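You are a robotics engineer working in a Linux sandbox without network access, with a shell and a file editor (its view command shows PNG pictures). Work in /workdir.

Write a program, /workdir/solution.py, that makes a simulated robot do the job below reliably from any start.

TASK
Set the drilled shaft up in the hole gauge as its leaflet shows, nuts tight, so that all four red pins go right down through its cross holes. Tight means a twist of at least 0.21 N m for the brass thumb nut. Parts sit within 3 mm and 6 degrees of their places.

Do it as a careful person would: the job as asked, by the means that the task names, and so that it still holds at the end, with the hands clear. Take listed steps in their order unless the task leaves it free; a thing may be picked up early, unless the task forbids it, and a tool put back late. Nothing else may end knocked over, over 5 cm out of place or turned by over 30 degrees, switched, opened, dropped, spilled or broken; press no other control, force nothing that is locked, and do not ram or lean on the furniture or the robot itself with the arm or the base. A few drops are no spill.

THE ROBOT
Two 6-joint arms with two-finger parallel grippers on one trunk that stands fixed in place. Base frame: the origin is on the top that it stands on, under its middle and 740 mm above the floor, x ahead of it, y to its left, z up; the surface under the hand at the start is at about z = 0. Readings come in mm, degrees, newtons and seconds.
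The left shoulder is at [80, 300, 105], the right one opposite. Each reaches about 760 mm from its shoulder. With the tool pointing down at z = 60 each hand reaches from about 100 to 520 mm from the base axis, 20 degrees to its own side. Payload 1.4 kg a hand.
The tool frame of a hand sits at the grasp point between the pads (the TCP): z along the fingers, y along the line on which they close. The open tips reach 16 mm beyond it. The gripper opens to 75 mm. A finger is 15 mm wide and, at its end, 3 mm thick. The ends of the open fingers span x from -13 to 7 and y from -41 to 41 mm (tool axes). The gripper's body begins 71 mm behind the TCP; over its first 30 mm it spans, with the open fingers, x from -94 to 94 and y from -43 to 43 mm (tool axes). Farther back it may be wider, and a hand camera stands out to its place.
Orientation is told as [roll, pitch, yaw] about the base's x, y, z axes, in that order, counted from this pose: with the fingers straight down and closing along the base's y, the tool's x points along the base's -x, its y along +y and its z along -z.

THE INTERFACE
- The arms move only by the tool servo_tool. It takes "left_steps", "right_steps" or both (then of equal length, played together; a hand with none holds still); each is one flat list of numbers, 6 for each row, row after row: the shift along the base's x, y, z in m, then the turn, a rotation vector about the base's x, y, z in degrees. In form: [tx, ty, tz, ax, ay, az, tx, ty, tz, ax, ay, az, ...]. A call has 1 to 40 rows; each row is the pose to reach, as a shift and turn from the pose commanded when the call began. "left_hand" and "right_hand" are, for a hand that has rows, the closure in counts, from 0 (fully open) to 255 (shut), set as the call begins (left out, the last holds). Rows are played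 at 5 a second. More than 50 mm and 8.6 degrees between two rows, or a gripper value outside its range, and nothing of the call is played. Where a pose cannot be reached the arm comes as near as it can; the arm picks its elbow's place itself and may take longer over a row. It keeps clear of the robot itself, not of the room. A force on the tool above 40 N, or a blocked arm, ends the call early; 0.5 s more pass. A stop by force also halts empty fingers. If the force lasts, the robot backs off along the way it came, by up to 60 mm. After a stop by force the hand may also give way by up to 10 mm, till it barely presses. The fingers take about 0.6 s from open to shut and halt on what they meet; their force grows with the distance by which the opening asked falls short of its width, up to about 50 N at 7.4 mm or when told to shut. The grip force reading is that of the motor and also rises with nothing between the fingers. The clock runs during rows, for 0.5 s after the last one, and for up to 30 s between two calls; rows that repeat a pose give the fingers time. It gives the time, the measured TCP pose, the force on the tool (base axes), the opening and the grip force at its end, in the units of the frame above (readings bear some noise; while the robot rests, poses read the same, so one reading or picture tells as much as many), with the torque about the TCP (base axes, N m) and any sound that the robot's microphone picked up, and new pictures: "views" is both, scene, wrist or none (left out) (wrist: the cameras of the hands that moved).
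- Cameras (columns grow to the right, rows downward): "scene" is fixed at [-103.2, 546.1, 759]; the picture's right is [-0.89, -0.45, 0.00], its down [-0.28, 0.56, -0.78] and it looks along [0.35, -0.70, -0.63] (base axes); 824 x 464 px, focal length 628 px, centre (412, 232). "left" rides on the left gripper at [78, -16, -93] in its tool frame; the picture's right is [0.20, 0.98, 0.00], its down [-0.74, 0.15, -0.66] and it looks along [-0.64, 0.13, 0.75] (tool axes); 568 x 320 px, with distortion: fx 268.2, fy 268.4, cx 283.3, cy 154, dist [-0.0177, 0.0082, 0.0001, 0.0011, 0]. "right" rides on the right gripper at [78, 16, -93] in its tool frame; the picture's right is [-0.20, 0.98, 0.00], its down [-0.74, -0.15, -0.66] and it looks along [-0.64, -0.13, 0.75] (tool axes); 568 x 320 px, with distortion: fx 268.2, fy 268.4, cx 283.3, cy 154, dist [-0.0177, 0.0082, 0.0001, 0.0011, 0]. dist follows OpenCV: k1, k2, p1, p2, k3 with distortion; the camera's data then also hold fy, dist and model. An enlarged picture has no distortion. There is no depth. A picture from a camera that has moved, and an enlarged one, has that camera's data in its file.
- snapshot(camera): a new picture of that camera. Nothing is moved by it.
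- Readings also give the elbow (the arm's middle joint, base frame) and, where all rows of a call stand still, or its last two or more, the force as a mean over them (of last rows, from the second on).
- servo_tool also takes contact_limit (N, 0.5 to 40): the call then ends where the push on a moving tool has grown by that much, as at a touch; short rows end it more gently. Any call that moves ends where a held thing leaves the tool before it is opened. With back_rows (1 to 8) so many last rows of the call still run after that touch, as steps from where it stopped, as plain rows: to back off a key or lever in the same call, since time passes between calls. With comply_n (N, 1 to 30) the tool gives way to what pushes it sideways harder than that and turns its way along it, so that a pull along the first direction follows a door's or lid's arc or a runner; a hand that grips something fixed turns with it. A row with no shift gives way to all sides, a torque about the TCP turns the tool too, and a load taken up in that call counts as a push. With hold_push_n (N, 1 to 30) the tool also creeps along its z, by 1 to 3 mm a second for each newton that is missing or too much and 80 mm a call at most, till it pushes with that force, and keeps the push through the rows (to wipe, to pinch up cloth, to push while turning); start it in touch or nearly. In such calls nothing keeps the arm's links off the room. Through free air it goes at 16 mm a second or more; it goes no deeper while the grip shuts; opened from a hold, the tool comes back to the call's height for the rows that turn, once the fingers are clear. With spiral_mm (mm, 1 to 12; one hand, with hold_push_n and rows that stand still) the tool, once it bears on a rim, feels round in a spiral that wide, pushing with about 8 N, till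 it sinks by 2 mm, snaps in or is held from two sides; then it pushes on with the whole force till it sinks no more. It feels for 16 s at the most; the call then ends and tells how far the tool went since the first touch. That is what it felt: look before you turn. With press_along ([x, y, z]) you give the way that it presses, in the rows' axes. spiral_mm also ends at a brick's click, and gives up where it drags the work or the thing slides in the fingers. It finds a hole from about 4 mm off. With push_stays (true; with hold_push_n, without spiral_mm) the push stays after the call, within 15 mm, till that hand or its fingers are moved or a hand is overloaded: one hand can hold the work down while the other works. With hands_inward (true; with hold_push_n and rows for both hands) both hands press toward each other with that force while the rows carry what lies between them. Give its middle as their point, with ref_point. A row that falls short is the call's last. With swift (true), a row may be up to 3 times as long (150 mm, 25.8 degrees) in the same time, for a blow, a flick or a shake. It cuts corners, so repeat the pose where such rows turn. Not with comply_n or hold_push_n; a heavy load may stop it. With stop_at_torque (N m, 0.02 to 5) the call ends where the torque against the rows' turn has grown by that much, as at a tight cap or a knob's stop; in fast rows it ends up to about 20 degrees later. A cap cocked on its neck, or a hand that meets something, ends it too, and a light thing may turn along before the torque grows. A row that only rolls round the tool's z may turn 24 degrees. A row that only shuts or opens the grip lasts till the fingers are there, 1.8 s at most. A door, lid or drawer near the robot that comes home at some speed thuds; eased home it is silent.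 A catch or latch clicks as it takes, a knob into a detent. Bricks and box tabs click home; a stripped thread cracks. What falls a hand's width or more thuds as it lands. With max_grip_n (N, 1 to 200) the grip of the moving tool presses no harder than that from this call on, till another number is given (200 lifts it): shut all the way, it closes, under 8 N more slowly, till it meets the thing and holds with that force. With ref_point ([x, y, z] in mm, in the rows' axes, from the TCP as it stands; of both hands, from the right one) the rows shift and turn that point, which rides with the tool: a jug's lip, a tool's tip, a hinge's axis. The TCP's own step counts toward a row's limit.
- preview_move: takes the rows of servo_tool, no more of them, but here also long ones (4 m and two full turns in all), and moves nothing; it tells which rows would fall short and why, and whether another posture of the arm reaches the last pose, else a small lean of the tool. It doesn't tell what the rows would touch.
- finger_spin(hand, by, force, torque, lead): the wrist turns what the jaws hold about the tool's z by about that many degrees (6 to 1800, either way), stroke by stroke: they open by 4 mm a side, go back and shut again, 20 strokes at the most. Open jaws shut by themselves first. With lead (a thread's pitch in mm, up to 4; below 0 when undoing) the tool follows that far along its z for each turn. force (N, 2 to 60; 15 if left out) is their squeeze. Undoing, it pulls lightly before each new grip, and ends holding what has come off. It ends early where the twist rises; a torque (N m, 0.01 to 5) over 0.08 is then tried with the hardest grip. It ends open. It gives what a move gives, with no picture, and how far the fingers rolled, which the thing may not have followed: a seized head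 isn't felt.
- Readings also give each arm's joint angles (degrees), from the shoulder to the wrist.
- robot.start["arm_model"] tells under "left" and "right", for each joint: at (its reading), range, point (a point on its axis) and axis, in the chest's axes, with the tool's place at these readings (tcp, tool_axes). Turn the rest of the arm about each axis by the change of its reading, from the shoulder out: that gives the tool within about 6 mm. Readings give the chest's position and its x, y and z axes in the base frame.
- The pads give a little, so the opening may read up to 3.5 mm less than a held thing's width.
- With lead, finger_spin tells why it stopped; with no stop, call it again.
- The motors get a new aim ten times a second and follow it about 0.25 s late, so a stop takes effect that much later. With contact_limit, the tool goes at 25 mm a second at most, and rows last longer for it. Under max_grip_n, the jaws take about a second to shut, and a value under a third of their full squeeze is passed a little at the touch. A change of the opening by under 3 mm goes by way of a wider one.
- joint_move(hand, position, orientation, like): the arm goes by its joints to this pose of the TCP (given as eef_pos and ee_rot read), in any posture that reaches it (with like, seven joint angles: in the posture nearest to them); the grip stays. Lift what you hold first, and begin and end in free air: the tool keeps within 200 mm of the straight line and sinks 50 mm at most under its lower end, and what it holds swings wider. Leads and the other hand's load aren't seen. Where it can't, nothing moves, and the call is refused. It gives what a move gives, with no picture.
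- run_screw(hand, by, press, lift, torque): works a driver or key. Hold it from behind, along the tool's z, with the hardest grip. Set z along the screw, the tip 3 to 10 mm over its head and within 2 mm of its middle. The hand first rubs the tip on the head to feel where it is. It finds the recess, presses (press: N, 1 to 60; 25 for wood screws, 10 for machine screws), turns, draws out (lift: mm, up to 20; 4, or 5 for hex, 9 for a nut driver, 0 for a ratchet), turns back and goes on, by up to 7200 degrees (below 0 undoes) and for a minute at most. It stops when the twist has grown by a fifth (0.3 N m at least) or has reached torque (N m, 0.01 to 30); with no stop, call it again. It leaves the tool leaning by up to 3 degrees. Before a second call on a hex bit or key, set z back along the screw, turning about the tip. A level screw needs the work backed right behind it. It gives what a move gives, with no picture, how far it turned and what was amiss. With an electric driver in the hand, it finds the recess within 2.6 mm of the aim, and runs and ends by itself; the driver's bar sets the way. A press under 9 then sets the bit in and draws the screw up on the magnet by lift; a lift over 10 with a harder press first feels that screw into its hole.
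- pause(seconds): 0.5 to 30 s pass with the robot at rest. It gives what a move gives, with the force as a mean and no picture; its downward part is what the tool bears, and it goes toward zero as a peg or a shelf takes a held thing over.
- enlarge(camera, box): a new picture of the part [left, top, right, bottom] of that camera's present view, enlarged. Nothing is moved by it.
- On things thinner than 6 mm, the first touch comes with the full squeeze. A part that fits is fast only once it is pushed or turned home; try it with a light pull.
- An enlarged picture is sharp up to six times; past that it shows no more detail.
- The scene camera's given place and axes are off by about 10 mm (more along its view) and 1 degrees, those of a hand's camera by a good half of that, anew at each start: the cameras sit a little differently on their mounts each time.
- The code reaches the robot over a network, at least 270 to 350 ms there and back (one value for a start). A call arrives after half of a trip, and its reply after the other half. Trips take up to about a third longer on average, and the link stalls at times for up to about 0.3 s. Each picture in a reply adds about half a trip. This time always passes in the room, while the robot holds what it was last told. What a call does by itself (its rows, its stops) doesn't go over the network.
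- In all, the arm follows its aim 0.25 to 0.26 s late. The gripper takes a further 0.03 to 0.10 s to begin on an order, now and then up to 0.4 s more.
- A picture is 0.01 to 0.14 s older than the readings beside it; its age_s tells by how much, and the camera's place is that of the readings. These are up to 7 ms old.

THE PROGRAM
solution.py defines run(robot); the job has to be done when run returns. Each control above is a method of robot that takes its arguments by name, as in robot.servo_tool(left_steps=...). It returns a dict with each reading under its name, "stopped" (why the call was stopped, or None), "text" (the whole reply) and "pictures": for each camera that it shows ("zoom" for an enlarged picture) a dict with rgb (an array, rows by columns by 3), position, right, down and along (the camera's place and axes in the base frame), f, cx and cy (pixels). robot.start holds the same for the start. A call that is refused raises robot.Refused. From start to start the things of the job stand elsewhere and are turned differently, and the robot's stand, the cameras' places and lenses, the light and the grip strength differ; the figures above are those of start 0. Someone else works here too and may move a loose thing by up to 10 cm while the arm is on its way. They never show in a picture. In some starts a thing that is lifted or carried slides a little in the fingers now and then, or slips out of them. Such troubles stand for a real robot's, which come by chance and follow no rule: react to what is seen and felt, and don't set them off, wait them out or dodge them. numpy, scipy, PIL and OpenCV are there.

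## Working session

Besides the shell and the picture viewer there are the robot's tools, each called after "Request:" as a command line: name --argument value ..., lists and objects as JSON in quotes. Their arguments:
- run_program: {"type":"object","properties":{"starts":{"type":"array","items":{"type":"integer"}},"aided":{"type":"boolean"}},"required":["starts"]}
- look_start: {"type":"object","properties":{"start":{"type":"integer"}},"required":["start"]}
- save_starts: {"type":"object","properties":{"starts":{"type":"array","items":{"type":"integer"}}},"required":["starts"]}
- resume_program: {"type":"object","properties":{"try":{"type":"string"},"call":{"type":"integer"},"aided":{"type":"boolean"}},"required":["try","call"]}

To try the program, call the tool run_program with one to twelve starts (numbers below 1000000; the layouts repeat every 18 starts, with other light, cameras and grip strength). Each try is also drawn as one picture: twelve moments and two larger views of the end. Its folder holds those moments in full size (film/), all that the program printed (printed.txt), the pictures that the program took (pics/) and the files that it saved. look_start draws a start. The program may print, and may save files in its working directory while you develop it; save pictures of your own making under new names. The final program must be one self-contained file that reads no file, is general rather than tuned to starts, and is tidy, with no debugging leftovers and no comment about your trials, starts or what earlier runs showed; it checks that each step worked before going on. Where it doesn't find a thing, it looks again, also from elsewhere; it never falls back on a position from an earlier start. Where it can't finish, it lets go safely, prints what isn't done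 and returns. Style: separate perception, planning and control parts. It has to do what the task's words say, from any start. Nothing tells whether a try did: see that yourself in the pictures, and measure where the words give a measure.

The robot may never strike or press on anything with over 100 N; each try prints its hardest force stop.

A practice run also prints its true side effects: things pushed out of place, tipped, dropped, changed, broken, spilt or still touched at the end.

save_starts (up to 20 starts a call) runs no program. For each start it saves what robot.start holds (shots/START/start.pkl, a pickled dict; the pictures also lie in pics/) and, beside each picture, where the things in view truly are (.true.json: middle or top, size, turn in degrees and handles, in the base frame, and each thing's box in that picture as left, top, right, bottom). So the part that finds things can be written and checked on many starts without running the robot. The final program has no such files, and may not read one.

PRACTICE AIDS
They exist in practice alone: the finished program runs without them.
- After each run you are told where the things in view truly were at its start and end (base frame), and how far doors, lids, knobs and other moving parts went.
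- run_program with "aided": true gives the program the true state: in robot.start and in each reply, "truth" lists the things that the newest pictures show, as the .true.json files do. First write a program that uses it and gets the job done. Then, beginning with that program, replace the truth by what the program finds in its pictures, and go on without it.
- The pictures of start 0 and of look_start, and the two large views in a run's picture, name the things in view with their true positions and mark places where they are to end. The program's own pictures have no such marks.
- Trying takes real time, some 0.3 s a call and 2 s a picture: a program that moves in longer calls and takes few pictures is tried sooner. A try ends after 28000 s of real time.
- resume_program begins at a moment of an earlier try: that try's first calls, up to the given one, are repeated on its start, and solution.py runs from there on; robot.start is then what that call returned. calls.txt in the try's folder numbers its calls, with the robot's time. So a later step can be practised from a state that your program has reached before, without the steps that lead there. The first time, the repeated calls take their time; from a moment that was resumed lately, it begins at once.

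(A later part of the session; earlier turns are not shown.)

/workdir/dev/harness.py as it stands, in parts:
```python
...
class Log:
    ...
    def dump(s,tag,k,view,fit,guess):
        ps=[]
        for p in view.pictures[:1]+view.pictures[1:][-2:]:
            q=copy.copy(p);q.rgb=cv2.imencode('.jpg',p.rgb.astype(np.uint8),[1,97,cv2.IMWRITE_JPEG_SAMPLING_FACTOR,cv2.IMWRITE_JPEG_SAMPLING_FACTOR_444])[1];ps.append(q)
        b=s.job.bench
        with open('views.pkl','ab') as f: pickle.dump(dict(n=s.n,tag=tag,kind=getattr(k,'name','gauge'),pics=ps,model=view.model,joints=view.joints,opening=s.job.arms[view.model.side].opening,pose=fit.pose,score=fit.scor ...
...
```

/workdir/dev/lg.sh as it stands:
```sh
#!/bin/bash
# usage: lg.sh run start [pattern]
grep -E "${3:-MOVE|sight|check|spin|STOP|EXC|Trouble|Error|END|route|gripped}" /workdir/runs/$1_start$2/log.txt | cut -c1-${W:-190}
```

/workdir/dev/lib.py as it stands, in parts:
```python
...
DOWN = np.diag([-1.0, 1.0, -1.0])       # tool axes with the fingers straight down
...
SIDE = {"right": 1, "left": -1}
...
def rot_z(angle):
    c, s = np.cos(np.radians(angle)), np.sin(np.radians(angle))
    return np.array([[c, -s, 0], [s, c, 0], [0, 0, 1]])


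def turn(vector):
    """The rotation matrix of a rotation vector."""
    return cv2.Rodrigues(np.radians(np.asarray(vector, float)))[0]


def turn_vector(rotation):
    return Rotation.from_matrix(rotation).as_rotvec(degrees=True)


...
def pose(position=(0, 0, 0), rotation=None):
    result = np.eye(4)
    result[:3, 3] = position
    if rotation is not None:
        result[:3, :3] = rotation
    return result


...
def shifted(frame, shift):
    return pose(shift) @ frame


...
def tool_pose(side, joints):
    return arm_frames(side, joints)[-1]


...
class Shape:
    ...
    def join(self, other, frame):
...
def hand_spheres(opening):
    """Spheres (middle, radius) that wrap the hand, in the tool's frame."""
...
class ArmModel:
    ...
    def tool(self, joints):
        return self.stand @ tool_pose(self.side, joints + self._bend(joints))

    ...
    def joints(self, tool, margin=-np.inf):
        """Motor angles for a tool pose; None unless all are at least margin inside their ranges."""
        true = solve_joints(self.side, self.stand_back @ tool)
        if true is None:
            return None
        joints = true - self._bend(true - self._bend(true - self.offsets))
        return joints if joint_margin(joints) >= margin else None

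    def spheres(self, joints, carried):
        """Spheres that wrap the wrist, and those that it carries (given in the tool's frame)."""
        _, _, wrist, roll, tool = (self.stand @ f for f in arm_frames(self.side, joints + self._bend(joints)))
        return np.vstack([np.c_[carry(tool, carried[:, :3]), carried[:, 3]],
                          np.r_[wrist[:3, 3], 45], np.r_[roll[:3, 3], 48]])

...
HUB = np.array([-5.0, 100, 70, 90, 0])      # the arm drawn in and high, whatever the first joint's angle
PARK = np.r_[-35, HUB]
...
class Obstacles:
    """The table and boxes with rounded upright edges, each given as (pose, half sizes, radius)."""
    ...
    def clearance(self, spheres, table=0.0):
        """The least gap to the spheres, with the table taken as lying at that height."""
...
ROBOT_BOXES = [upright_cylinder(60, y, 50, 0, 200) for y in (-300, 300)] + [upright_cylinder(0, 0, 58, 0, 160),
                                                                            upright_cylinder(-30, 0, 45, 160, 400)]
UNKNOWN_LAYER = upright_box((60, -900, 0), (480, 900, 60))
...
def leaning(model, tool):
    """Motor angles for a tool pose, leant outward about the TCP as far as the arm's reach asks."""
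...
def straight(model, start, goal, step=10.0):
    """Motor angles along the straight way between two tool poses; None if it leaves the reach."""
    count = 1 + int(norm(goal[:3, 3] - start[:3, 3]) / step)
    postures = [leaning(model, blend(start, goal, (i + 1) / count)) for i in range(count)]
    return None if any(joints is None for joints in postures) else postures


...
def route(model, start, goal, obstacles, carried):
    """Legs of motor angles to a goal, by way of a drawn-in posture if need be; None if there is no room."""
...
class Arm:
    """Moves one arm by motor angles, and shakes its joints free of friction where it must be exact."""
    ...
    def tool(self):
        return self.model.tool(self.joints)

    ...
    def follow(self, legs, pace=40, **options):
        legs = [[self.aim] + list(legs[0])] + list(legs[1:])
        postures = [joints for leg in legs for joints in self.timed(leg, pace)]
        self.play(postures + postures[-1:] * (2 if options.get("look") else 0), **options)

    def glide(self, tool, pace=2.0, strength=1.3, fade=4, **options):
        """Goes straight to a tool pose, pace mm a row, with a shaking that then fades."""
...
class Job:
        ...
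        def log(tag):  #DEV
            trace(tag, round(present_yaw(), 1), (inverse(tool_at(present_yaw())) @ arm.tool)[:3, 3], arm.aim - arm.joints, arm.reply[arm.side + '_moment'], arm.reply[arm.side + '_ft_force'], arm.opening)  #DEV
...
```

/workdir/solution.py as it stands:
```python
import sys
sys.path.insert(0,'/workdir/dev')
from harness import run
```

```bash
cd /workdir/dev; for s in 0 4 5 12 16 7; do tail -1 ../runs/013_start$s/log.txt; done; W=150 ./lg.sh 013 4 "strokes|turned|resisted|twist|check thumb|TROUBLE|STOP" | sed -n 1,75p | sed 's/, /,/g'
```

```text
 962 END real 711 cpu 46
2008 END real 1446 cpu 109
 498 END real 321 cpu 53
 884 END real 546 cpu 80
2184 END real 1758 cpu 140
2406 END real 1915 cpu 77
 513     check thumb nut s0.95 v1.00  [1.1,9.6] #122
 513 strokes right -120 -360
 518     check thumb nut s0.99 v1.00  [1.0,9.0] #124
 526     check thumb nut s0.99 v1.00  [0.9,8.3] #126
 538 turned -353.3 [0.6,-0.1,-2.3] [0.1,-0.3,0.7,-0.7,0.3,0.8] [-0.21,0.06,0.06] [2.5,2.6,2.6] 28.9
 547     check thumb nut s0.97 v1.00  [0.7,7.2] #128
 550     check thumb nut s0.97 v1.00  [0.7,7.2] #130
 562 turned -353.4 [1.1,0.0,-1.6] [0.0,-0.4,0.7,-0.6,0.3,0.6] [-0.11,-0.02,0.06] [2.3,1.3,1.9] 28.9
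 571     check thumb nut s0.99 v1.00  [0.5,6.5] #132
 584 turned -353.1 [1.1,-0.7,-1.2] [-0.1,-0.6,0.8,-0.8,0.3,0.8] [0.09,-0.37,0.03] [-2.4,-0.6,-0.4] 28.1
 593     check thumb nut s0.97 v1.00  [0.9,6.1] #134
 604 turned -353.1 [1.8,-0.0,-2.1] [-0.0,-0.7,1.1,-0.9,0.5,0.8] [-0.05,-0.14,0.02] [0.7,2.1,0.9] 28.8
 614     check thumb nut s0.99 v1.00  [0.4,4.8] #136
 626 turned -352.7 [1.2,-0.1,-2.5] [0.0,-0.6,1.1,-0.9,0.3,1.3] [0.04,-0.4,0.08] [0.2,1.1,1.4] 28.8
 635     check thumb nut s0.98 v1.00  [0.8,4.4] #138
 647 turned -353.4 [1.0,-0.6,-0.8] [-0.0,-0.3,0.5,-0.5,0.3,0.5] [-0.06,-0.08,0.09] [2.3,1.3,2.6] 29.1
 656     check thumb nut s0.98 v1.00  [0.7,3.3] #140
 659     check thumb nut s0.97 v1.00  [0.6,3.0] #142
 671 turned -353.2 [1.0,-0.4,-1.4] [0.1,-0.5,0.7,-0.7,0.4,0.8] [-0.1,0.0,0.09] [2.5,1.4,1.3] 28.2
 680     check thumb nut s0.98 v1.00  [0.6,2.5] #144
 691 turned -353.2 [0.9,-0.2,-2.0] [0.1,-0.5,0.9,-0.8,0.4,0.9] [-0.07,-0.38,0.08] [0.7,0.0,1.6] 28.3
 701     check thumb nut s0.95 v1.00  [0.9,1.9] #146
 713 turned -353.1 [1.9,-0.2,-2.1] [-0.2,-0.5,0.9,-0.8,0.3,0.7] [0.09,-0.52,0.04] [1.6,0.8,1.5] 28.9
 722     check thumb nut s0.97 v1.00  [0.5,0.9] #148
 730 STOP right stopped in row 14 (right hand): the torque grew by the amount asked; the commanded pose is now the measured one 29.0 [283.0,-162.2,8
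 730 resisted -198.0 [1.6,0.1,-2.1] [0.0,0.0,0.0,0.0,0.0,0.0] [-0.11,-0.12,-0.03] [0.6,0.2,0.4] 29.0
 731 twist -198.3 [1.5,0.0,-1.9] [-0.4,0.3,-0.0,-0.5,-0.5,1.3] [-0.07,-0.05,0.14] [0.0,1.4,1.1] 29.0
 732 twist -199.0 [1.4,0.0,-1.9] [-0.5,0.4,-0.1,-0.5,-0.5,2.5] [-0.06,0.27,0.17] [0.8,0.5,1.4] 29.0
 734 twist -200.8 [1.7,0.1,-1.9] [-0.6,0.6,-0.3,-0.3,-0.6,2.6] [-0.08,0.15,0.29] [-0.7,-0.1,0.1] 29.0
 735 twist -202.9 [1.7,0.0,-1.8] [-0.5,0.5,-0.2,-0.4,-0.5,2.6] [0.02,0.22,0.27] [-0.6,-0.5,-0.4] 29.0
 736 twist -205.0 [1.8,0.0,-1.8] [-0.5,0.5,-0.2,-0.4,-0.4,2.5] [-0.04,0.04,0.19] [-1.4,-1.9,0.2] 28.9
 737 twist -207.2 [1.5,0.0,-1.8] [-0.4,0.5,-0.2,-0.4,-0.4,2.4] [0.0,-0.07,0.19] [-2.6,-1.0,0.8] 28.6
 739 twist -209.7 [1.1,0.1,-1.7] [-0.5,0.6,-0.3,-0.1,-0.5,1.8] [-0.09,-0.07,0.17] [-2.5,-0.7,0.4] 28.5
 740 twist -211.4 [0.9,0.2,-1.8] [-0.5,0.8,-0.4,0.1,-0.4,2.1] [-0.02,0.09,0.16] [-1.4,-0.2,1.2] 28.5
 741 twist -213.2 [0.9,0.1,-1.8] [-0.6,0.8,-0.4,0.1,-0.5,2.2] [-0.02,0.12,0.18] [-2.2,-1.1,0.0] 28.5
 742 twist -215.0 [1.3,0.1,-1.8] [-0.6,0.8,-0.5,0.0,-0.4,2.4] [-0.01,0.0,0.26] [-1.8,-1.5,-1.0] 28.5
 744 twist -216.6 [1.3,0.1,-1.8] [-0.6,0.9,-0.5,0.1,-0.3,2.8] [-0.1,-0.02,0.32] [-0.7,0.0,0.2] 28.5
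 745 twist -218.4 [1.3,0.0,-1.7] [-0.6,0.8,-0.4,-0.0,-0.2,3.0] [-0.12,-0.03,0.31] [-1.7,-0.5,-0.5] 28.5
 746 twist -220.1 [1.3,0.1,-1.7] [-0.6,0.7,-0.4,-0.1,-0.3,3.3] [-0.07,-0.05,0.43] [-0.5,0.0,1.3] 28.5
 748 twist -222.0 [1.5,0.0,-1.7] [-0.7,0.7,-0.4,-0.1,-0.3,3.3] [-0.1,-0.01,0.39] [-1.2,-0.6,0.4] 28.5
 749 twist -223.9 [1.5,-0.1,-1.8] [-0.7,0.7,-0.4,-0.1,-0.3,3.4] [-0.11,-0.05,0.4] [-1.0,-1.0,0.7] 28.5
 750 twist -225.7 [1.4,-0.2,-1.8] [-0.7,0.7,-0.4,-0.1,-0.3,3.6] [-0.1,0.03,0.42] [-2.0,-0.7,-0.3] 28.5
 752 twist -227.5 [1.1,-0.2,-1.7] [-0.8,0.7,-0.4,0.0,-0.4,3.7] [-0.08,-0.02,0.46] [-2.0,-0.5,-0.6] 28.5
 753 twist -229.9 [0.8,-0.2,-1.8] [-0.7,0.6,-0.2,-0.0,-0.4,3.4] [-0.04,-0.03,0.44] [-3.0,-1.2,0.3] 28.6
 754 twist -231.8 [0.9,-0.2,-1.8] [-0.7,0.6,-0.2,-0.0,-0.3,3.5] [0.03,0.06,0.43] [-1.1,-0.5,-0.1] 28.7
 756 twist -234.0 [1.3,-0.2,-1.8] [-0.6,0.7,-0.3,-0.0,-0.2,3.4] [0.02,0.1,0.34] [-0.9,0.0,1.2] 28.8
 757 twist -235.8 [1.4,-0.2,-1.8] [-0.6,0.6,-0.2,-0.1,-0.0,3.6] [-0.08,-0.02,0.39] [-1.8,0.3,1.2] 28.8
 758 twist -238.7 [1.6,-0.2,-1.8] [-0.5,0.5,-0.2,-0.2,-0.0,2.8] [0.12,0.09,0.33] [-1.2,-0.5,0.6] 28.8
 759 twist -240.7 [1.4,-0.3,-1.7] [-0.5,0.6,-0.2,-0.1,-0.1,2.8] [0.0,-0.04,0.31] [-2.0,-0.9,0.6] 28.8
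 761 twist -242.8 [1.6,-0.2,-1.7] [-0.5,0.5,-0.2,-0.2,-0.1,2.7] [-0.06,0.02,0.3] [0.3,0.9,0.5] 28.8
 768     check thumb nut s0.97 v1.00  [0.8,0.7] #150
 773 STOP right stopped in row 2 (right hand): the torque grew by the amount asked; the commanded pose is now the measured one 28.9 [283.4,-161.0,85
 773 resisted -121.7 [-0.9,0.0,0.0] [0.0,0.0,0.0,0.0,0.0,0.0] [0.23,-0.14,-0.12] [0.8,0.4,1.3] 28.9
 774 twist -121.9 [-0.9,0.3,0.0] [-0.1,0.3,-0.3,-0.1,-0.1,1.7] [0.14,-0.09,0.06] [-1.0,-0.6,-0.3] 28.9
 776 twist -122.2 [-1.1,0.3,0.0] [-0.1,0.5,-0.5,-0.2,-0.0,3.4] [-0.14,0.06,0.23] [-0.3,-1.1,0.3] 28.9
 777 twist -124.3 [-1.9,-0.1,0.2] [-0.2,0.7,-0.7,0.1,0.2,3.2] [-0.09,0.07,0.21] [0.2,-1.8,0.2] 28.8
 778 twist -126.4 [-1.2,0.1,0.2] [-0.0,0.9,-0.9,0.3,0.2,3.3] [-0.11,0.01,0.23] [-0.5,-1.2,-0.5] 28.7
 779 twist -128.9 [-1.3,0.1,0.1] [0.0,0.7,-0.6,0.1,0.3,2.8] [-0.1,0.02,0.1] [-1.7,-1.7,-0.9] 28.3
 781 twist -130.9 [-0.9,0.4,0.2] [0.1,0.7,-0.7,0.1,0.3,2.9] [0.02,-0.05,0.18] [-1.8,0.6,-0.1] 28.4
 782 twist -131.9 [-1.9,0.2,0.0] [-0.1,1.0,-0.9,0.2,0.3,3.6] [-0.05,0.03,0.23] [-0.5,-1.6,0.3] 28.3
 783 twist -133.9 [-2.4,0.3,-0.0] [-0.3,0.7,-0.6,-0.2,0.4,3.5] [0.05,0.08,0.28] [-0.7,-2.4,0.2] 28.3
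 784 twist -135.4 [-2.4,0.4,-0.0] [-0.3,0.9,-0.8,-0.1,0.4,4.0] [-0.08,0.23,0.32] [0.1,-2.0,-0.5] 28.3
 786 twist -136.8 [-2.4,0.4,-0.0] [-0.3,1.1,-1.0,0.1,0.4,4.6] [-0.09,0.28,0.36] [0.0,-2.4,0.6] 28.3
 787 twist -138.8 [-1.9,0.5,0.1] [-0.2,0.7,-0.7,-0.2,0.3,4.7] [-0.05,0.22,0.44] [-0.5,-1.9,-0.3] 28.8
 788 twist -141.0 [-1.9,0.4,0.0] [-0.4,0.8,-0.8,-0.1,0.1,4.3] [0.0,0.12,0.46] [-0.8,-2.1,-0.4] 28.7
 790 twist -142.8 [-1.2,0.6,0.1] [-0.3,0.8,-0.8,-0.1,0.1,4.6] [-0.1,0.18,0.4] [-0.1,-1.8,0.3] 28.9
 791 twist -144.6 [-1.2,0.5,0.0] [-0.4,1.1,-1.1,0.2,0.0,4.7] [-0.01,0.16,0.5] [0.8,-0.8,-0.6] 28.9
 792 twist -146.7 [-0.8,0.6,0.1] [-0.4,1.1,-1.1,0.2,-0.1,4.6] [-0.01,0.01,0.45] [-1.1,-1.3,0.2] 29.0
 794 twist -149.2 [-0.6,0.7,0.1] [-0.5,1.0,-1.1,0.3,-0.2,4.0] [0.07,-0.01,0.43] [-0.3,-2.0,0.6] 29.0
 795 twist -151.6 [-1.1,0.6,0.1] [-0.5,0.9,-1.0,0.3,-0.2,3.6] [0.12,-0.08,0.4] [-2.0,-4.2,-0.2] 29.0
 796 twist -153.9 [-1.5,0.7,0.1] [-0.6,0.7,-0.8,0.1,-0.1,3.2] [0.02,0.01,0.36] [-0.6,0.4,0.4] 29.0
 798 twist -155.8 [-1.8,0.8,0.3] [-0.7,0.8,-0.9,0.3,-0.2,3.2] [-0.01,0.11,0.29] [-0.8,-1.8,0.6] 28.9
 799 twist -158.2 [-2.2,0.6,0.3] [-0.8,0.6,-0.7,0.2,-0.2,2.7] [-0.04,0.06,0.2] [-1.3,-0.2,0.0] 28.6
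 800 twist -160.4 [-2.7,1.1,0.2] [-0.9,0.6,-0.7,0.2,-0.2,2.4] [0.19,-0.12,0.2] [-3.0,-2.8,-0.4] 28.9
 802 twist -162.4 [-2.2,1.1,0.1] [-0.8,0.9,-0.9,0.4,-0.2,2.5] [-0.14,0.06,0.08] [-1.8,-0.5,-0.1] 28.4
```

```bash
cd /workdir/dev; cat > /tmp/tw.py <<'E'
import re,sys
for s in sys.argv[1:]:
    cur=None
    for l in open('/workdir/runs/%s/log.txt'%s):
        if ' twist ' in l:
            g=re.findall(r'\[([^\]]*)\]',l);cur.append((float(g[1].split(',')[-1]),float(g[2].split(',')[-1])));continue
        if cur: print(s,t,'h',h,'M',' '.join('%2.0f'%(100*m) for j,m in cur),'| lag max',max(j for j,m in cur));cur=None
        if 'check thumb' in l: h=re.findall(r'\[([^\]]*)\]',l)[0]
        if 'resisted' in l: cur=[];t=l.split()[0]+' '+l.split()[2]
        if 'strokes' in l or 'TROUBLE' in l and 'nut' in l: print(l.strip())
E
python3 /tmp/tw.py 013_start4 013_start16 013_start7 | cut -c1-170
```

```text
513 strokes right -120 -360
013_start4 730 -198.0 h 0.5, 0.9 M 14 17 29 27 19 19 17 16 18 26 32 31 43 39 40 42 46 44 43 34 39 33 31 30 | lag max 3.7
013_start4 773 -121.7 h 0.8, 0.7 M  6 23 21 23 10 18 23 28 32 36 44 46 40 50 45 43 40 36 29 20 20  8 16 31 | lag max 4.7
013_start4 816 -120.4 h 0.7, 0.5 M  1 27 29 28 24 23  9 15 25 29 36 40 48 42 40 37 34 29 24 25 19 19 13 17 | lag max 4.9
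013_start4 858 -119.9 h 0.5, 0.6 M  9 29 37 37 25 22 25 14 13 28 30 35 43 45 41 43 49 44 29 24 18 21 20 10 | lag max 4.2
013_start4 900 -119.9 h 0.4, 0.5 M  9 34 36 32 30 28 21 22 13 27 26 29 40 50 50 42 45 42 33 36 28 26 19 19 | lag max 4.4
939 TROUBLE the thumb nut 1 does not go down its stud
944 strokes right -120 -360
013_start4 958 -121.2 h 0.7, 0.5 M 17 33 39 42 34 31 24 27  8 18 25 31 33 44 48 50 47 42 38 35 31 25 22 14 | lag max 4.4
013_start4 1000 -119.5 h 1.1, 1.1 M 13 39 44 40 42 37 28 25 24 11 11 14 28 42 41 52 48 47 47 44 34 43 30 24 | lag max 3.8
013_start4 1042 -120.4 h 0.7, 0.8 M  7 36 41 40 36 33 37 27 28 25  2 11 26 30 34 46 49 53 40 42 36 40 37 33 | lag max 4.3
013_start4 1088 -119.2 h 0.9, 0.7 M 19 43 49 46 43 44 51 38 32 22 23 12 17 26 31 39 46 56 | lag max 3.8
1228 TROUBLE the thumb nut 2 does not go into its seat
1312 strokes left 160 -75
013_start4 1540 87.6 h 1.5, 1.5 M 10 24 26 27 32 37 36 29 25 20 18 24 35 40 44 48 50 52 57 | lag max -1.7
481 strokes right -115 -355
013_start16 699 -190.4 h 1.2, 1.2 M 12 19 25 24 18 16 23 25 32 32 34 38 42 46 51 51 49 54 46 42 34 33 30 28 | lag max 4.7
013_start16 741 -123.9 h 0.6, 0.2 M  0 24 36 43 44 36 38 33 31 29 29 24 22 16 13 19 21 26 39 44 46 45 43 36 | lag max 4.6
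013_start16 786 -115.9 h 1.1, 1.1 M -2 24 21 13 13 27 24 32 48 51 41 43 39 36 35 29 26 19 19 13  7 23 28 35 | lag max 4.8
013_start16 828 -116.4 h 1.1, 0.8 M  5 22 23 10  6 15 22 29 39 40 42 44 38 30 39 32 30 23 21 12  3 16 21 31 | lag max 5.2
013_start16 869 -114.9 h 0.3, -0.1 M  8 26 26 25 16  9 14 23 25 31 40 44 42 38 37 36 32 22 24 19 16  9 15 21 | lag max 4.5
013_start16 910 -115.4 h 0.4, 0.1 M  8 30 31 29 20 14 10 16 31 36 43 52 50 41 40 39 35 28 29 22 21 21 13 22 | lag max 5.1
947 TROUBLE the thumb nut 2 does not go down its stud
952 strokes right -115 -355
013_start16 966 -116.6 h 1.0, 0.7 M  3 25 31 26 18 21 13 15 26 38 39 46 54 42 45 41 35 37 29 28 29 21 15 20 | lag max 5.2
013_start16 1007 -115.0 h 0.9, 0.9 M 14 33 29 23 20 19 12  6 21 24 36 40 44 51 46 46 45 42 32 34 28 25 18 12 | lag max 4.9
013_start16 1048 -115.8 h 0.7, 0.5 M  7 38 36 26 23 20 10 18 18 24 35 38 44 38 37 48 34 30 28 22 24 17 10 15 | lag max 4.2
013_start16 1089 -115.3 h 0.3, -0.2 M 13 36 35 35 26 16 17  7 13 23 28 40 42 47 41 40 44 36 32 32 22 19 19 13 | lag max 4.4
013_start16 1130 -115.6 h 0.4, -0.0 M 10 28 30 40 26 23 17 10  9 18 26 34 42 56 | lag max 4.7
1206 strokes right 195 -45
013_start16 1434 120.7 h 0.4, 0.9 M 10 23 29 25 30 32 36 33 26 22 24 14 17 12 26 30 31 36 39 41 46 48 45 40 | lag max 4.0
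013_start16 1476 194.3 h 0.7, 1.3 M  7 24 33 26 26 29 20 26 13 19 26 28 34 38 41 42 41 30 37 33 26 24 25 15 | lag max 4.3
013_start16 1517 195.5 h 0.6, 0.7 M 17 37 39 41 32 24 32 28 16 15 17 19 31 32 37 46 39 36 37 37 34 29 21 24 | lag max 3.8
013_start16 1558 194.4 h 0.5, 0.5 M 14 34 42 38 32 33 29 27 24 26 13 27 27 35 41 49 44 43 36 40 38 31 31 29 | lag max 4.1
013_start16 1599 194.9 h 0.4, 0.9 M 23 32 38 40 43 34 33 30 25 24 22 11 20 28 30 35 43 44 42 48 44 36 36 30 | lag max 3.7
1636 TROUBLE the thumb nut 1 does not go down its stud
1640 strokes right 195 -45
013_start16 1655 194.7 h 1.0, 1.3 M 19 43 48 40 44 40 38 36 35 29 24 23 15 20 24 29 37 50 47 43 41 36 35 34 | lag max 4.3
013_start16 1696 194.7 h 0.5, 0.6 M 13 36 43 41 46 49 32 38 36 23 32 25 17 13 24 26 34 38 48 43 42 46 43 43 | lag max 4.0
013_start16 1738 193.5 h 0.8, 1.3 M 11 30 39 46 42 50 38 35 42 35 31 32 22 14 15 23 31 39 44 46 40 40 39 36 | lag max 4.7
013_start16 1779 193.4 h 0.8, 1.2 M 13 32 40 43 41 52 53 48 31 33 29 30 26 16 11 23 29 34 40 51 49 39 44 35 | lag max 4.7
013_start16 1820 192.0 h 0.6, 1.0 M  3 39 34 49 49 47 46 45 38 38 29 29 23 18 15 14 35 34 41 49 44 40 36 42 | lag max 4.9
1858 TROUBLE the thumb nut 1 does not go down its stud
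1863 strokes right 195 -45
013_start16 1878 191.2 h 0.4, 0.6 M  3 29 40 47 53 47 26 40 34 38 33 28 30 20 16 14 27 31 43 45 49 43 43 40 | lag max 4.6
013_start16 1920 190.5 h 0.6, 0.2 M  4 31 38 48 58 | lag max 5.1
576 strokes right -115 -355
013_start7 795 -193.0 h 1.7, 1.4 M 12 19 20 23 33 29 28 20 23 19 18 25 30 35 39 44 47 46 48 46 47 37 34 33 | lag max 4.3
013_start7 837 -115.6 h 0.8, 0.3 M  5 32 31 32 23 19 16 15 23 26 38 34 49 51 50 45 44 40 29 33 24 25 29 16 | lag max 4.7
013_start7 884 -115.4 h 1.4, 0.8 M  7 26 28 26 25 20 22 14 12 21 29 31 35 45 41 34 36 28 26 29 22 28 21 16 | lag max 4.2
013_start7 926 -114.7 h 1.0, 0.2 M  5 30 35 30 29 23 20 20 10  8 13 36 26 46 44 32 38 36 32 30 30 24 28 20 | lag max 4.2
963 TROUBLE the thumb nut 1 does not go down its stud
968 strokes right -115 -355
013_start7 982 -115.7 h 1.5, 1.1 M 15 31 36 35 27 25 23 19  8 12 13 30 34 37 38 41 38 36 35 34 30 24 29 17 | lag max 3.8
013_start7 1023 -114.8 h 1.2, 0.8 M 19 35 36 27 20 32 20 28 26 16 10 21 30 35 37 48 43 53 41 31 32 30 30 24 | lag max 3.7
013_start7 1064 -115.4 h 1.1, 0.7 M 25 35 40 46 41 29 31 29 26 21 12 16 20 28 37 39 31 38 40 33 30 33 32 23 | lag max 4.4
013_start7 1106 -114.4 h 0.4, -0.5 M 27 38 41 45 35 40 35 29 28 23 21  8 26 22 36 33 41 44 48 41 40 37 35 27 | lag max 3.7
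013_start7 1146 -115.5 h 0.3, -0.6 M 20 42 40 45 37 39 33 29 27 24 24 11 15 22 33 39 35 39 48 48 38 39 34 30 | lag max 3.8
013_start7 1194 -115.5 h 1.2, 0.7 M 14 42 45 42 40 34 39 32 28 25 20 17 11 15 23 33 36 50 45 39 48 38 30 30 | lag max 4.2
1231 TROUBLE the thumb nut 1 does not go down its stud
1236 strokes right -115 -355
013_start7 1250 -115.8 h 1.0, 0.6 M 15 37 47 44 43 50 37 38 35 33 32 22 17 16 16 23 38 42 46 45 45 43 42 40 | lag max 4.2
013_start7 1294 -115.9 h 1.1, 0.4 M 16 27 42 47 48 41 38 37 32 31 28 22 24 13 17 26 31 40 42 39 42 43 42 40 | lag max 4.0
013_start7 1339 -116.5 h 1.5, 0.9 M 15 31 38 55 49 41 35 34 34 36 28 16 19 14  9 21 24 36 47 43 41 39 35 40 | lag max 4.4
013_start7 1387 -116.7 h 1.8, 1.2 M  9 36 35 38 42 35 37 43 39 33 27 25 19  9 11 23 35 31 37 48 42 39 43 37 | lag max 4.8
013_start7 1431 -116.9 h 1.8, 1.1 M  9 29 39 38 44 43 45 33 33 37 34 28 21 20 15 21 28 27 43 44 43 45 45 41 | lag max 4.7
1469 TROUBLE the thumb nut 1 does not go down its stud
1473 strokes right -115 -355
013_start7 1488 -117.5 h 1.5, 1.0 M  1 31 44 46 56 | lag max 4.7
1610 TROUBLE the thumb nut 2 does not go into its seat
1739 strokes left 160 -80
013_start7 1957 83.4 h 0.7, 0.2 M 16 24 30 35 36 41 46 47 44 48 42 45 41 39 28 32 27 14 18 26 36 36 50 44 | lag max -1.6
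013_start7 2003 159.7 h 0.6, 0.0 M 19 39 39 44 30 31 24 26 14 16  8 15 19 25 28 34 36 39 36 35 31 32 32 25 | lag max -1.6
013_start7 2050 159.5 h 1.4, 0.9 M 17 39 32 36 35 31 28 33 23 17 18 10 14 22 28 28 38 46 35 32 39 35 35 31 | lag max -1.1
013_start7 2091 159.4 h 0.5, -0.1 M 22 33 42 42 41 36 35 33 33 37 30 19 15 10 24 28 31 40 48 43 43 39 35 35 | lag max -1.8
013_start7 2139 158.4 h 1.4, 1.0 M 15 36 46 49 49 44 38 38 33 33 32 28 18  5 12 23 22 32 36 45 45 40 39 38 | lag max -1.7
2177 TROUBLE the thumb nut 2 does not go down its stud
2181 strokes left 160 -80
013_start7 2197 157.8 h 1.7, 1.3 M  7 27 38 41 43 40 32 38 30 35 40 28 22 12  7 10 22 30 36 41 44 50 49 42 | lag max -1.7
013_start7 2238 156.5 h 0.9, 0.4 M  7 29 36 40 42 45 46 34 28 26 23 20 19 12  7 18 19 29 35 38 42 38 39 33 | lag max -1.8
013_start7 2281 154.9 h 0.8, 0.2 M  3 34 42 46 46 45 46 49 36 34 29 23 15 14  7 18 24 35 41 43 44 44 41 39 | lag max -1.8
013_start7 2323 153.5 h 0.6, 0.0 M  3 40 38 48 53 47 40 35 37 19 22 22 19 10 10 19 25 33 32 41 44 37 42 40 | lag max -1.9
013_start7 2368 152.5 h 1.3, 0.8 M  9 33 43 44 51 43 44 39 35 28 24 25 16  2 11 20 24 34 39 45 40 43 39 40 | lag max -2.0
2406 TROUBLE the thumb nut 2 does not go down its stud
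```

```bash
cd /workdir/dev; f(){ grep -v -E "gauge|cand|twist|search" ../runs/013_start$1/log.txt | awk -v a=$2 -v b=$3 '$1>=a && $1<=b' | sed 's/, /,/g' | cut -c1-${W:-150}; }; f 4 1120 1228 | grep -v load; echo; f 5 150 330 | head -40
```

```text
1124     confirm thumb nut s0.98 v1.00 [343.9,-259.7,1.0] 168.0 #171
1133     at grip thumb nut s0.98 v1.00  [-1.4,-0.3,-0.2] #172
1136 gripped 28.6 29.5
1146   sight thumb nut 2 [[3.3,-0.1,26.2],[3.0,-0.3,26.2]] cmd [0.9,-0.5,26.2] F [-2.2,-3.2,-2.1] w 28.6
1150   sight thumb nut 2 [[-1.1,-1.8,15.5],[-1.2,-1.8,15.5]] cmd [-0.9,-1.5,16.0] F [1.0,0.4,-0.8] w 28.6
1154   sight thumb nut 2 [[1.2,-1.2,14.4],[1.1,-1.1,14.4]] cmd [1.0,-1.0,15.3] F [1.1,0.6,0.6] w 28.6
1159   sight thumb nut 2 [[-0.5,0.1,17.4],[-0.5,0.1,17.4]] cmd [-0.4,0.1,17.4] F [0.0,-0.2,-0.6] w 28.6
1163   sight thumb nut 2 [[-0.7,0.5,13.0],[-0.7,0.4,13.0]] cmd [0.4,0.2,7.4] F [0.4,0.9,1.1] w 28.6
1166   sight thumb nut 2 [[-0.6,0.5,13.1],[-0.4,0.3,13.1]] cmd [0.2,0.2,6.0] F [1.2,2.0,4.0] w 28.6
1175   sight thumb nut 2 [[-0.7,0.6,13.2],[-0.5,0.4,13.2]] cmd [-0.4,-0.4,4.5] F [0.0,-0.3,2.2] w 28.6
1185   sight thumb nut 2 [[-0.7,0.8,13.3],[-0.5,0.6,13.3]] cmd [0.1,-0.4,3.7] F [0.1,-1.4,2.2] w 28.6
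1189   sight thumb nut 2 [[1.0,-0.1,21.6],[1.1,-0.1,21.6]] cmd [0.5,0.2,20.7] F [-0.3,-0.3,-0.9] w 28.6
1193   sight thumb nut 2 [[1.0,-0.6,17.5],[0.9,-0.6,17.5]] cmd [0.6,-0.5,17.4] F [0.6,1.1,-1.2] w 28.6
1197   sight thumb nut 2 [[-0.4,-0.3,18.8],[-0.4,-0.3,18.8]] cmd [-0.3,-0.2,18.4] F [-0.4,-1.1,-1.1] w 28.6
1201   sight thumb nut 2 [[-2.2,1.3,13.2],[-2.0,1.3,13.2]] cmd [-0.6,-0.0,9.0] F [-0.4,0.6,1.3] w 28.6
1205   sight thumb nut 2 [[-2.3,1.4,13.2],[-2.0,1.2,13.2]] cmd [-0.5,-0.3,5.5] F [1.4,1.7,4.5] w 28.6
1214   sight thumb nut 2 [[-1.4,1.8,13.2],[-1.0,1.6,13.2]] cmd [0.8,0.6,4.7] F [-1.0,-0.7,1.8] w 28.6
1224   sight thumb nut 2 [[-1.5,1.6,13.1],[-1.2,1.4,13.1]] cmd [0.3,0.6,3.5] F [-0.4,-0.8,2.3] w 28.3
1228   sight thumb nut 2 [[-0.0,1.4,18.8],[-0.1,1.3,18.8]] cmd [-0.3,-0.6,20.6] F [-0.5,-0.1,-0.3] w 28.3
1228 TROUBLE the thumb nut 2 does not go into its seat

 168     confirm pin s0.62 v0.91 [293.7,139.5,6.9] 289.2 
 168     confirm pin s0.85 v0.70 [91.8,169.8,7.1] 295.9 
 168     confirm pin s0.91 v1.00 [236.5,165.8,34.3] 252.2 
 176     confirm pin s0.76 v0.99 [293.7,138.3,6.6] 278.2 
 176     confirm pin s0.91 v0.78 [236.5,165.3,34.7] 271.0 
 176     confirm pin holder s0.94 v1.00 [259.3,187.7,1.0] 270.5 
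 182     confirm pin s0.78 v1.00 [292.4,139.7,6.3] 265.8 
 182     confirm pin s0.92 v0.78 [235.1,166.5,34.8] 286.5 
 182     confirm pin s0.92 v1.00 [314.0,236.4,6.2] 294.0 
 188     confirm pin s0.81 v0.92 [315.0,237.3,5.4] 260.2 
 195     confirm pin s0.88 v1.00 [93.5,170.2,6.3] 326.0 
 195     confirm pin s0.89 v0.73 [237.0,165.9,34.8] 249.4 
 195     confirm pin holder s1.00 v0.62 [259.4,188.8,0.8] 252.0 
 195     confirm pin s0.85 v1.00 [315.5,236.1,6.9] 262.5 
 200     confirm pin s0.78 v0.73 [292.6,138.9,6.8] 301.4 
 200     confirm pin s0.92 v0.83 [236.2,165.1,34.6] 250.3 
 200     confirm pin holder s0.99 v0.85 [257.9,187.2,0.7] 268.0 
 200     confirm pin s0.83 v0.76 [314.8,234.2,6.6] 307.4 
 200     confirm shaft s0.61 v0.86 [382.7,153.9,21.2] 341.7 
 208     confirm vee block s0.87 v0.82 [147.4,-223.8,0.3] 294.9 
 208     confirm pin s0.89 v1.00 [92.2,171.1,7.2] 366.4 
 214     confirm vee block s0.92 v1.00 [146.4,-223.4,-0.5] 374.7 
 214     confirm thumb nut s0.88 v1.00 [331.4,-120.5,0.1] 267.5 
 220     confirm thumb nut s0.89 v0.55 [331.1,-120.5,-0.1] 214.8 
 220     confirm thumb nut s0.92 v0.62 [291.0,-242.9,0.2] 204.8 
 226     confirm vee block s0.90 v1.00 [147.2,-222.0,0.7] 369.5 
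 226     confirm vee block s0.93 v1.00 [294.8,-383.3,1.2] 314.7 
 226     confirm thumb nut s0.94 v1.00 [291.1,-243.2,0.2] 287.1 
 230     confirm thumb nut s0.86 v1.00 [291.6,-242.7,0.2] 260.3 
 234     confirm vee block s0.92 v1.00 [146.9,-222.5,0.1] 352.8 
 234     confirm thumb nut s0.92 v1.00 [332.0,-120.5,0.4] 249.9 
 239     confirm vee block s0.92 v1.00 [147.7,-220.6,-1.2] 324.0 
 252     confirm thumb nut s0.86 v1.00 [330.2,-120.3,-0.4] 268.8 
 252     confirm thumb nut s0.93 v0.49 [290.7,-243.3,-0.1] 247.5 
 256     confirm thumb nut s0.83 v1.00 [330.7,-121.4,-0.3] 338.2 
 256     confirm thumb nut s0.86 v1.00 [290.7,-244.0,-0.3] 267.9 
 262     confirm thumb nut s0.86 v1.00 [330.7,-119.8,-0.1] 277.9 
 274     confirm thumb nut s0.91 v1.00 [331.8,-120.3,0.1] 232.0 
 284     confirm pin s0.76 v0.12 [292.8,139.1,7.1] 299.9 
 284     confirm pin s0.91 v0.78 [236.2,165.3,35.0] 249.8 
```

```bash
cd /workdir/dev; cat > f.sh <<'E'
#!/bin/bash
# usage: f.sh run_start from to [exclude]
grep -v -E "gauge|cand|twist|search|${4:-XXXX}" /workdir/runs/$1/log.txt | grep -v -E "confirm.*[0-9] $" | awk -v a=$2 -v b=$3 '$1>=a && $1<=b' | sed 's/, /,/g' | cut -c1-${W:-150}
E
chmod +x f.sh; ./f.sh 013_start5 285 400 | head -24; echo; W=170 ./lg.sh 013 0 "MOVE|STOP|TROUBLE|sight bar|load bar" | sed 's/, /,/g' | sed -n 4,42p
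```

```text
 294     confirm vee block s0.90 v1.00 [296.6,-381.7,1.0] 172.2 #53
 302     at grip vee block s0.96 v1.00  [0.1,-1.3,-0.7] #54
 305 gripped 45.7 46
 308     load vee block s0.93 v0.85  [-0.1,-0.1,0.4,0.0,0.2,-0.3] #55
 316     load vee block s0.96 v0.85  [0.8,0.1,-0.6,-0.2,-1.3,-0.1] #56
 316   sight vee block 2 [[0.7,1.4,23.3],[0.8,1.4,23.1]] cmd [0.8,0.6,22.9] F [1.0,0.1,-1.1] w 45.7
 320     load vee block s0.88 v0.85  [0.1,0.0,-0.1,-0.1,0.1,-0.1] #58
 320   sight vee block 2 [[-0.7,-1.2,9.5],[-0.7,-1.2,9.4]] cmd [-0.6,-1.0,10.6] F [2.3,4.0,-0.1] w 45.7
 324     load vee block s0.88 v0.85  [-0.0,-0.0,0.0,0.0,-0.0,0.0] #60
 324   sight vee block 2 [[0.0,-0.8,10.4],[0.0,-0.8,10.3]] cmd [-0.3,-0.8,11.5] F [-1.0,0.1,-2.1] w 45.7
 329     load vee block s0.93 v0.85  [0.0,0.0,-0.0,-0.0,-0.0,0.0] #62
 329   sight vee block 2 [[0.4,0.0,0.9],[0.4,0.0,0.9]] cmd [0.9,-0.2,0.3] F [0.5,3.9,-0.1] w 45.7
 332     load vee block s0.94 v0.85  [0.0,0.0,-0.0,-0.0,-0.0,-0.0] #64
 332   sight vee block 2 [[0.5,-0.0,0.9],[0.5,-0.0,0.8]] cmd [0.3,0.6,-2.7] F [-0.4,-0.8,0.6] w 45.7
 339     check vee block s0.88 v1.00  [0.3,0.1] #67
 339 MOVE call 111 real 235 vee block 1 right c12 from [ 147. -224.    0.] tilt 1>0 open 66>66 w46 short 0
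 346     confirm vee block s0.93 v1.00 [148.5,-221.9,0.3] 174.1 #68
 349     at grip vee block s0.96 v1.00  [1.4,1.1,34.7] #69
 352     at grip vee block s0.96 v1.00  [0.6,0.2,33.4] #70
 356     at grip vee block s0.96 v1.00  [2.0,0.3,33.5] #71
 360 gripped 0.0 46
 360 TROUBLE the fingers did not close on the vee block
 364 MOVE call 123 real 248 vee block 1 right c11 from [ 148. -222.    0.] tilt 1>0 open 66>66 w46 short 0
 366     confirm vee block s0.90 v1.00 [147.7,-222.3,0.4] 196.0 #72

 325 MOVE call 127 real 238 bar right c17 from [ 404. -488.   -0.] tilt 4>0 open 48>48 w28 short 0
 342     load bar s0.95 v0.55  [-0.2,0.8,0.1,1.0,0.0,0.2] #94
 346 STOP right stopped in row 9 (right hand): the held thing left the tool; the commanded pose is now the measured one 0.0 [379.8,-456.9,111.9]
 346 TROUBLE the right arm was stopped in row 9 (right hand): the held thing left the tool; the commanded pose is now the measured one
 362 MOVE call 142 real 262 bar right c14 from [ 393. -492.   -0.] tilt 1>0 open 48>48 w28 short 0
 380     load bar s0.95 v0.51  [-0.0,0.6,-0.0,0.1,-0.2,-0.2] #102
 385     load bar s0.97 v0.51  [-0.0,0.0,0.0,0.1,-0.0,0.0] #103
 385   sight bar [[0.3,-2.8,33.2],[0.3,-1.3,32.6]] cmd [0.6,-0.8,37.7] F [1.7,-0.9,-0.8] w 27.6
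 389     load bar s0.97 v0.51  [0.0,0.0,-0.1,0.1,0.0,0.0] #105
 389   sight bar [[-0.2,0.0,25.2],[-0.2,-0.8,24.6]] cmd [-0.4,-0.0,26.3] F [-0.2,0.3,-2.7] w 27.6
 393     load bar s0.97 v0.51  [-0.0,0.0,0.0,-0.0,0.0,-0.0] #107
 393   sight bar [[0.6,-0.4,27.1],[0.6,-0.7,26.9]] cmd [0.2,-0.4,27.6] F [-0.4,0.5,-2.4] w 27.6
 397     load bar s0.97 v0.51  [-0.0,-0.0,0.0,0.0,-0.0,0.0] #109
 397   sight bar [[0.3,-0.3,28.7],[0.3,0.1,28.5]] cmd [0.4,-0.2,28.8] F [-0.6,0.1,-2.0] w 27.6
 401     load bar s0.97 v0.51  [-0.0,0.0,-0.0,0.0,0.0,0.0] #111
 401   sight bar [[-1.0,1.4,18.8],[-1.0,1.0,19.7]] cmd [-0.3,0.8,18.7] F [-0.1,0.8,-2.2] w 27.6
 405     load bar s0.96 v0.51  [-0.0,0.0,0.0,-0.0,0.0,-0.0] #113
 405   sight bar [[-0.5,0.2,8.8],[-0.5,0.3,10.0]] cmd [0.3,-0.4,9.5] F [2.4,-0.8,-1.1] w 27.6
 409     load bar s0.96 v0.51  [-0.0,-0.0,0.0,-0.1,-0.0,-0.0] #115
 409   sight bar [[-0.2,0.2,1.4],[-0.2,0.3,2.0]] cmd [0.5,-0.2,-0.0] F [1.2,-0.8,-0.6] w 27.6
 412     load bar s0.96 v0.51  [0.0,-0.0,-0.1,-0.0,0.0,0.0] #117
 412   sight bar [[-0.6,0.1,1.3],[-0.6,0.3,2.1]] cmd [0.2,-0.2,-2.8] F [0.3,-0.4,1.7] w 27.6
 421     load bar s0.96 v0.51  [-0.0,0.0,0.0,0.0,0.1,0.0] #119
 421   sight bar [[-0.9,0.3,1.4],[-0.9,0.7,2.2]] cmd [-0.4,0.2,-3.9] F [-0.6,-0.6,0.4] w 27.6
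 430     load bar s0.95 v0.51  [-0.0,0.0,-0.1,0.1,0.2,0.1] #121
 430   sight bar [[-0.9,0.4,1.5],[-0.9,0.9,2.2]] cmd [-0.4,0.2,-5.0] F [-1.5,0.9,2.2] w 27.9
 435     load bar s0.95 v0.51  [0.0,-0.0,-0.0,-0.0,0.0,0.0] #123
 435   sight bar [[0.0,-0.4,32.7],[0.0,-0.5,32.4]] cmd [-0.3,0.2,33.2] F [0.2,-0.9,-2.7] w 27.9
 439     load bar s0.96 v0.51  [-0.0,-0.0,0.0,-0.0,-0.0,-0.0] #125
 439   sight bar [[-0.2,-1.1,28.7],[-0.2,-1.1,28.7]] cmd [-0.2,-0.6,28.7] F [-0.8,0.5,-2.4] w 27.9
 443     load bar s0.95 v0.51  [0.0,0.0,-0.0,-0.0,0.0,0.0] #127
 443   sight bar [[2.1,-1.0,29.1],[2.1,-0.1,28.7]] cmd [1.7,-0.7,29.0] F [0.9,-0.8,-2.1] w 27.9
 447     load bar s0.96 v0.51  [-0.0,-0.0,0.0,-0.0,-0.0,-0.0] #129
 447   sight bar [[-1.7,0.8,28.9],[-1.7,0.4,30.1]] cmd [-1.2,0.5,29.5] F [-1.1,1.3,-2.1] w 27.9
 450     load bar s0.95 v0.51  [0.0,0.0,-0.0,0.0,0.0,0.0] #131
 450   sight bar [[0.7,-0.7,29.8],[0.7,0.1,29.2]] cmd [0.5,-0.2,29.4] F [-0.6,0.3,-2.2] w 27.9
 455     load bar s0.96 v0.51  [-0.0,-0.0,0.1,-0.1,-0.1,-0.0] #133
 455   sight bar [[-1.6,1.7,20.4],[-1.6,1.7,20.6]] cmd [-1.4,0.9,19.5] F [1.0,0.2,-1.9] w 27.9
 459     load bar s0.96 v0.51  [0.0,0.0,-0.0,0.1,-0.0,-0.0] #135
```

```bash
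cd /workdir/dev; sed -n 112,120p ../runs/013_start5/calls.txt | cut -c1-330; python3 - <<'E'
import pickle,numpy as np
P=pickle.load(open('/workdir/runs/013_start5/plays.pkl','rb'))
for p in P:
    if 344<p[0]<367: print('%5.0f'%p[0],p[2],p[3],p[4],np.round(p[5]).astype(int),np.round(p[5]-p[6],1),p[7])
print('large residuals elsewhere')
for s in (0,4,12,16,7):
  n=0
  for p in pickle.load(open('/workdir/runs/013_start%d/plays.pkl'%s,'rb')):
    if np.abs(p[5]-p[6])[:5].max()>3 and n<6: n+=1;print(s,'%5.0f'%p[0],p[1],p[2],p[3],p[4],np.round(p[5]).astype(int),np.round(p[5]-p[6],1),p[7])
E
```

```text
112 345.8 s servo_tool
113 346.3 s enlarge
114 348.0 s servo_tool
115 349.2 s servo_tool
116 349.7 s enlarge
117 352.4 s servo_tool
118 352.9 s enlarge
119 355.6 s servo_tool
120 356.1 s enlarge
  346 22 follow travel [ 26 -28 138  70  90  47] [-0.9 -0.   1.5 -1.3 -0.5 -0.4] False
  348 14 glide settle [ 26 -28 143  65  90  48] [-0.3 -0.2  3.2 -3.6 -0.8 -0.3] False
  349 19 glide pick [ 26 -26 148  58  90  48] [-0.4  1.5  7.4 -9.2 -0.6 -0.3] False
  352 8 glide pick [ 26 -26 148  58  90  48] [-0.3  1.7  7.  -8.9 -0.5 -0.3] False
  356 8 glide pick [ 26 -26 148  58  90  48] [-0.4  1.4  7.1 -8.8 -0.6 -0.6] False
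  360 3 grip pick [ 26 -26 148  58  90  48] [-0.3  1.5  7.1 -8.8 -0.6 -0.6] False
  361 3 grip recover [ 26 -26 148  58  90  48] [-0.3  1.5  7.1 -8.8 -0.6 -0.5] False
  364 10 glide back_off [ 26 -29 138  70  90  48] [-0.  -0.3  7.2 -7.3 -0.5 -0.2] False
  366 3 follow travel [ 27 -28 138  70  90  48] [ 0.1 -0.2  7.2 -7.4 -0.5 -0.2] False
large residuals elsewhere
4  1733 right 14 glide settle [ 48  46  54  76  74 100] [-0.1 -1.8  3.5 -2.7 -0.7 -0.1] False
4  1806 left 17 glide pick [118  -5 150  52 122 -65] [-4.8  1.6  4.7 -8.7  1.4 -5.6] False
4  1807 left 8 glide pick [118  -6 150  52 122 -65] [-4.4  1.4  4.6 -8.5  1.5 -5.2] False
4  1809 left 8 glide pick [118  -5 150  52 122 -65] [-4.2  1.8  4.5 -8.4  1.7 -4.8] False
4  1812 left 3 grip pick [118  -5 150  52 122 -65] [-4.3  1.7  4.3 -8.3  1.7 -5. ] False
4  1814 left 3 grip recover [118  -5 150  52 122 -65] [-4.3  1.6  4.3 -8.3  1.7 -5. ] False
12   320 right 9 follow travel [ 53  -3 121  59  89  94] [ 0.6 -0.8  2.6 -3.1  1.   1.2] False
12   516 right 20 glide settle [ 15  -3 159 -43  17 -26] [ 1.   1.1  1.5  7.6 -0.6 -5.4] True
12   862 right 40 follow travel [ 41  -6 124  14  93 -88] [-82.3   6.7  16.3 -63.6  -4.4 -57.3] False
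12   863 right 3 follow travel [ 41  -5 125  12  93 -88] [-82.2   7.2  17.6 -64.7  -4.4 -57.3] False
12   866 right 39 follow travel [ 50  14 110  80  42  46] [-73.2  25.8   6.5  -1.3 -55.5  76.7] False
12   870 right 18 follow travel [-35  -5 100  70  90   0] [-151.3   25.7  -23.3  -17.3  -27.7   27.4] False
16   314 right 34 follow travel [ 27  39  62  82  85 -62] [ 0.2 -1.   3.2 -2.3 -0.2 -0.6] False
16  1954 right 25 follow travel [146 -20 124  79 130 -31] [ 28.4  -5.3   9.    1.8  15.6 -13.4] False
16  1964 right 11 follow travel [126  17 116  78 102 -19] [  8.1  30.7   1.2   0.8 -12.2  -1.9] False
16  1969 right 14 glide settle [125  17 121  73 103 -20] [  9.   32.9   0.7   0.  -10.9  -0.7] False
16  1971 right 39 glide pick [124  17 126  67 103 -21] [ 6.6 30.4  3.6 -5.3 -8.9 -1.8] False
16  1973 right 8 glide pick [124  17 126  67 103 -21] [ 6.5 30.4  3.6 -5.2 -9.1 -2.1] False
```

```bash
cd /workdir/dev; cat > e3.py <<'E'
from dbg import *
def run(robot):
    arms={h:Arm(robot,h) for h in SIDE};ob=Obstacles(ROBOT_BOXES+[UNKNOWN_LAYER]);hand=hand_spheres(75);log=[]
    for a in arms.values():
        a.follow([straight(a.model,a.tool,shifted(a.tool,(-25,0,90)))]);a.follow(route(a.model,a.aim,PARK,ob,hand))
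    seed=int(abs(robot.start['pictures']['scene']['position'][0])*100);rng=np.random.default_rng(seed)
    a=arms['right' if seed%3 else 'left'];m=a.model
    while len(log)<500:
        az=rng.uniform(-90,165)*SIDE[a.side];r=rng.uniform(60,330);p=m.foot+rot_z(az)@X*r+Z*rng.choice([20,20,60,120,200])
        tilt=rng.choice([0,0,15,30,50,70]);R=turn(rot_z(rng.uniform(0,360))@X*tilt)@rot_z(rng.uniform(0,360))@DOWN
        q=m.joints(pose(p,R),3)
        if q is None: continue
        room=ob_r.clearance(m.spheres(q,hand),-99)
        if room<-25 or room>39 and q[2]<125 and rng.random()<.85: continue
        hub=np.r_[min(q[0],110),HUB];up=leaning(m,pose(p+Z*80,R))
        if up is None: continue
        Q=np.vstack([np.linspace(a.aim,hub,6)[1:],np.linspace(hub,up,13)[1:],np.linspace(up,q,13)[1:]])
        T=[tool_pose(a.side,x) for x in Q];prev=a.command
        rows=[np.r_[(t[:3,3]-a.command[:3,3])/1000,turn_vector(t[:3,:3]@a.command[:3,:3].T)] for t in T]
        try: t=robot.preview_move(**{a.side+'_steps':np.ravel(rows).tolist()})['text']
        except robot.Refused as e: t='REF '+str(e)
        log.append((a.side,Q,t))
    pickle.dump(log,open('log.pkl','wb'))
    a=arms['right'];q=np.array([26,-28,138,70,90,47.]);a.follow([[np.r_[26,HUB]],[q]][0:1]);a.follow([[q]])
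    t=a.model.tool(q);a.glide(shifted(t,-30*Z),3);print(a.reply['text']);print([k for k in a.reply]);print(a.joints,a.aim)
ob_r=Obstacles(ROBOT_BOXES)
E
printf "import sys\nsys.path.insert(0,'/workdir/dev')\nfrom e3 import run\n" > ../solution.py
```

```text
(no output)
```

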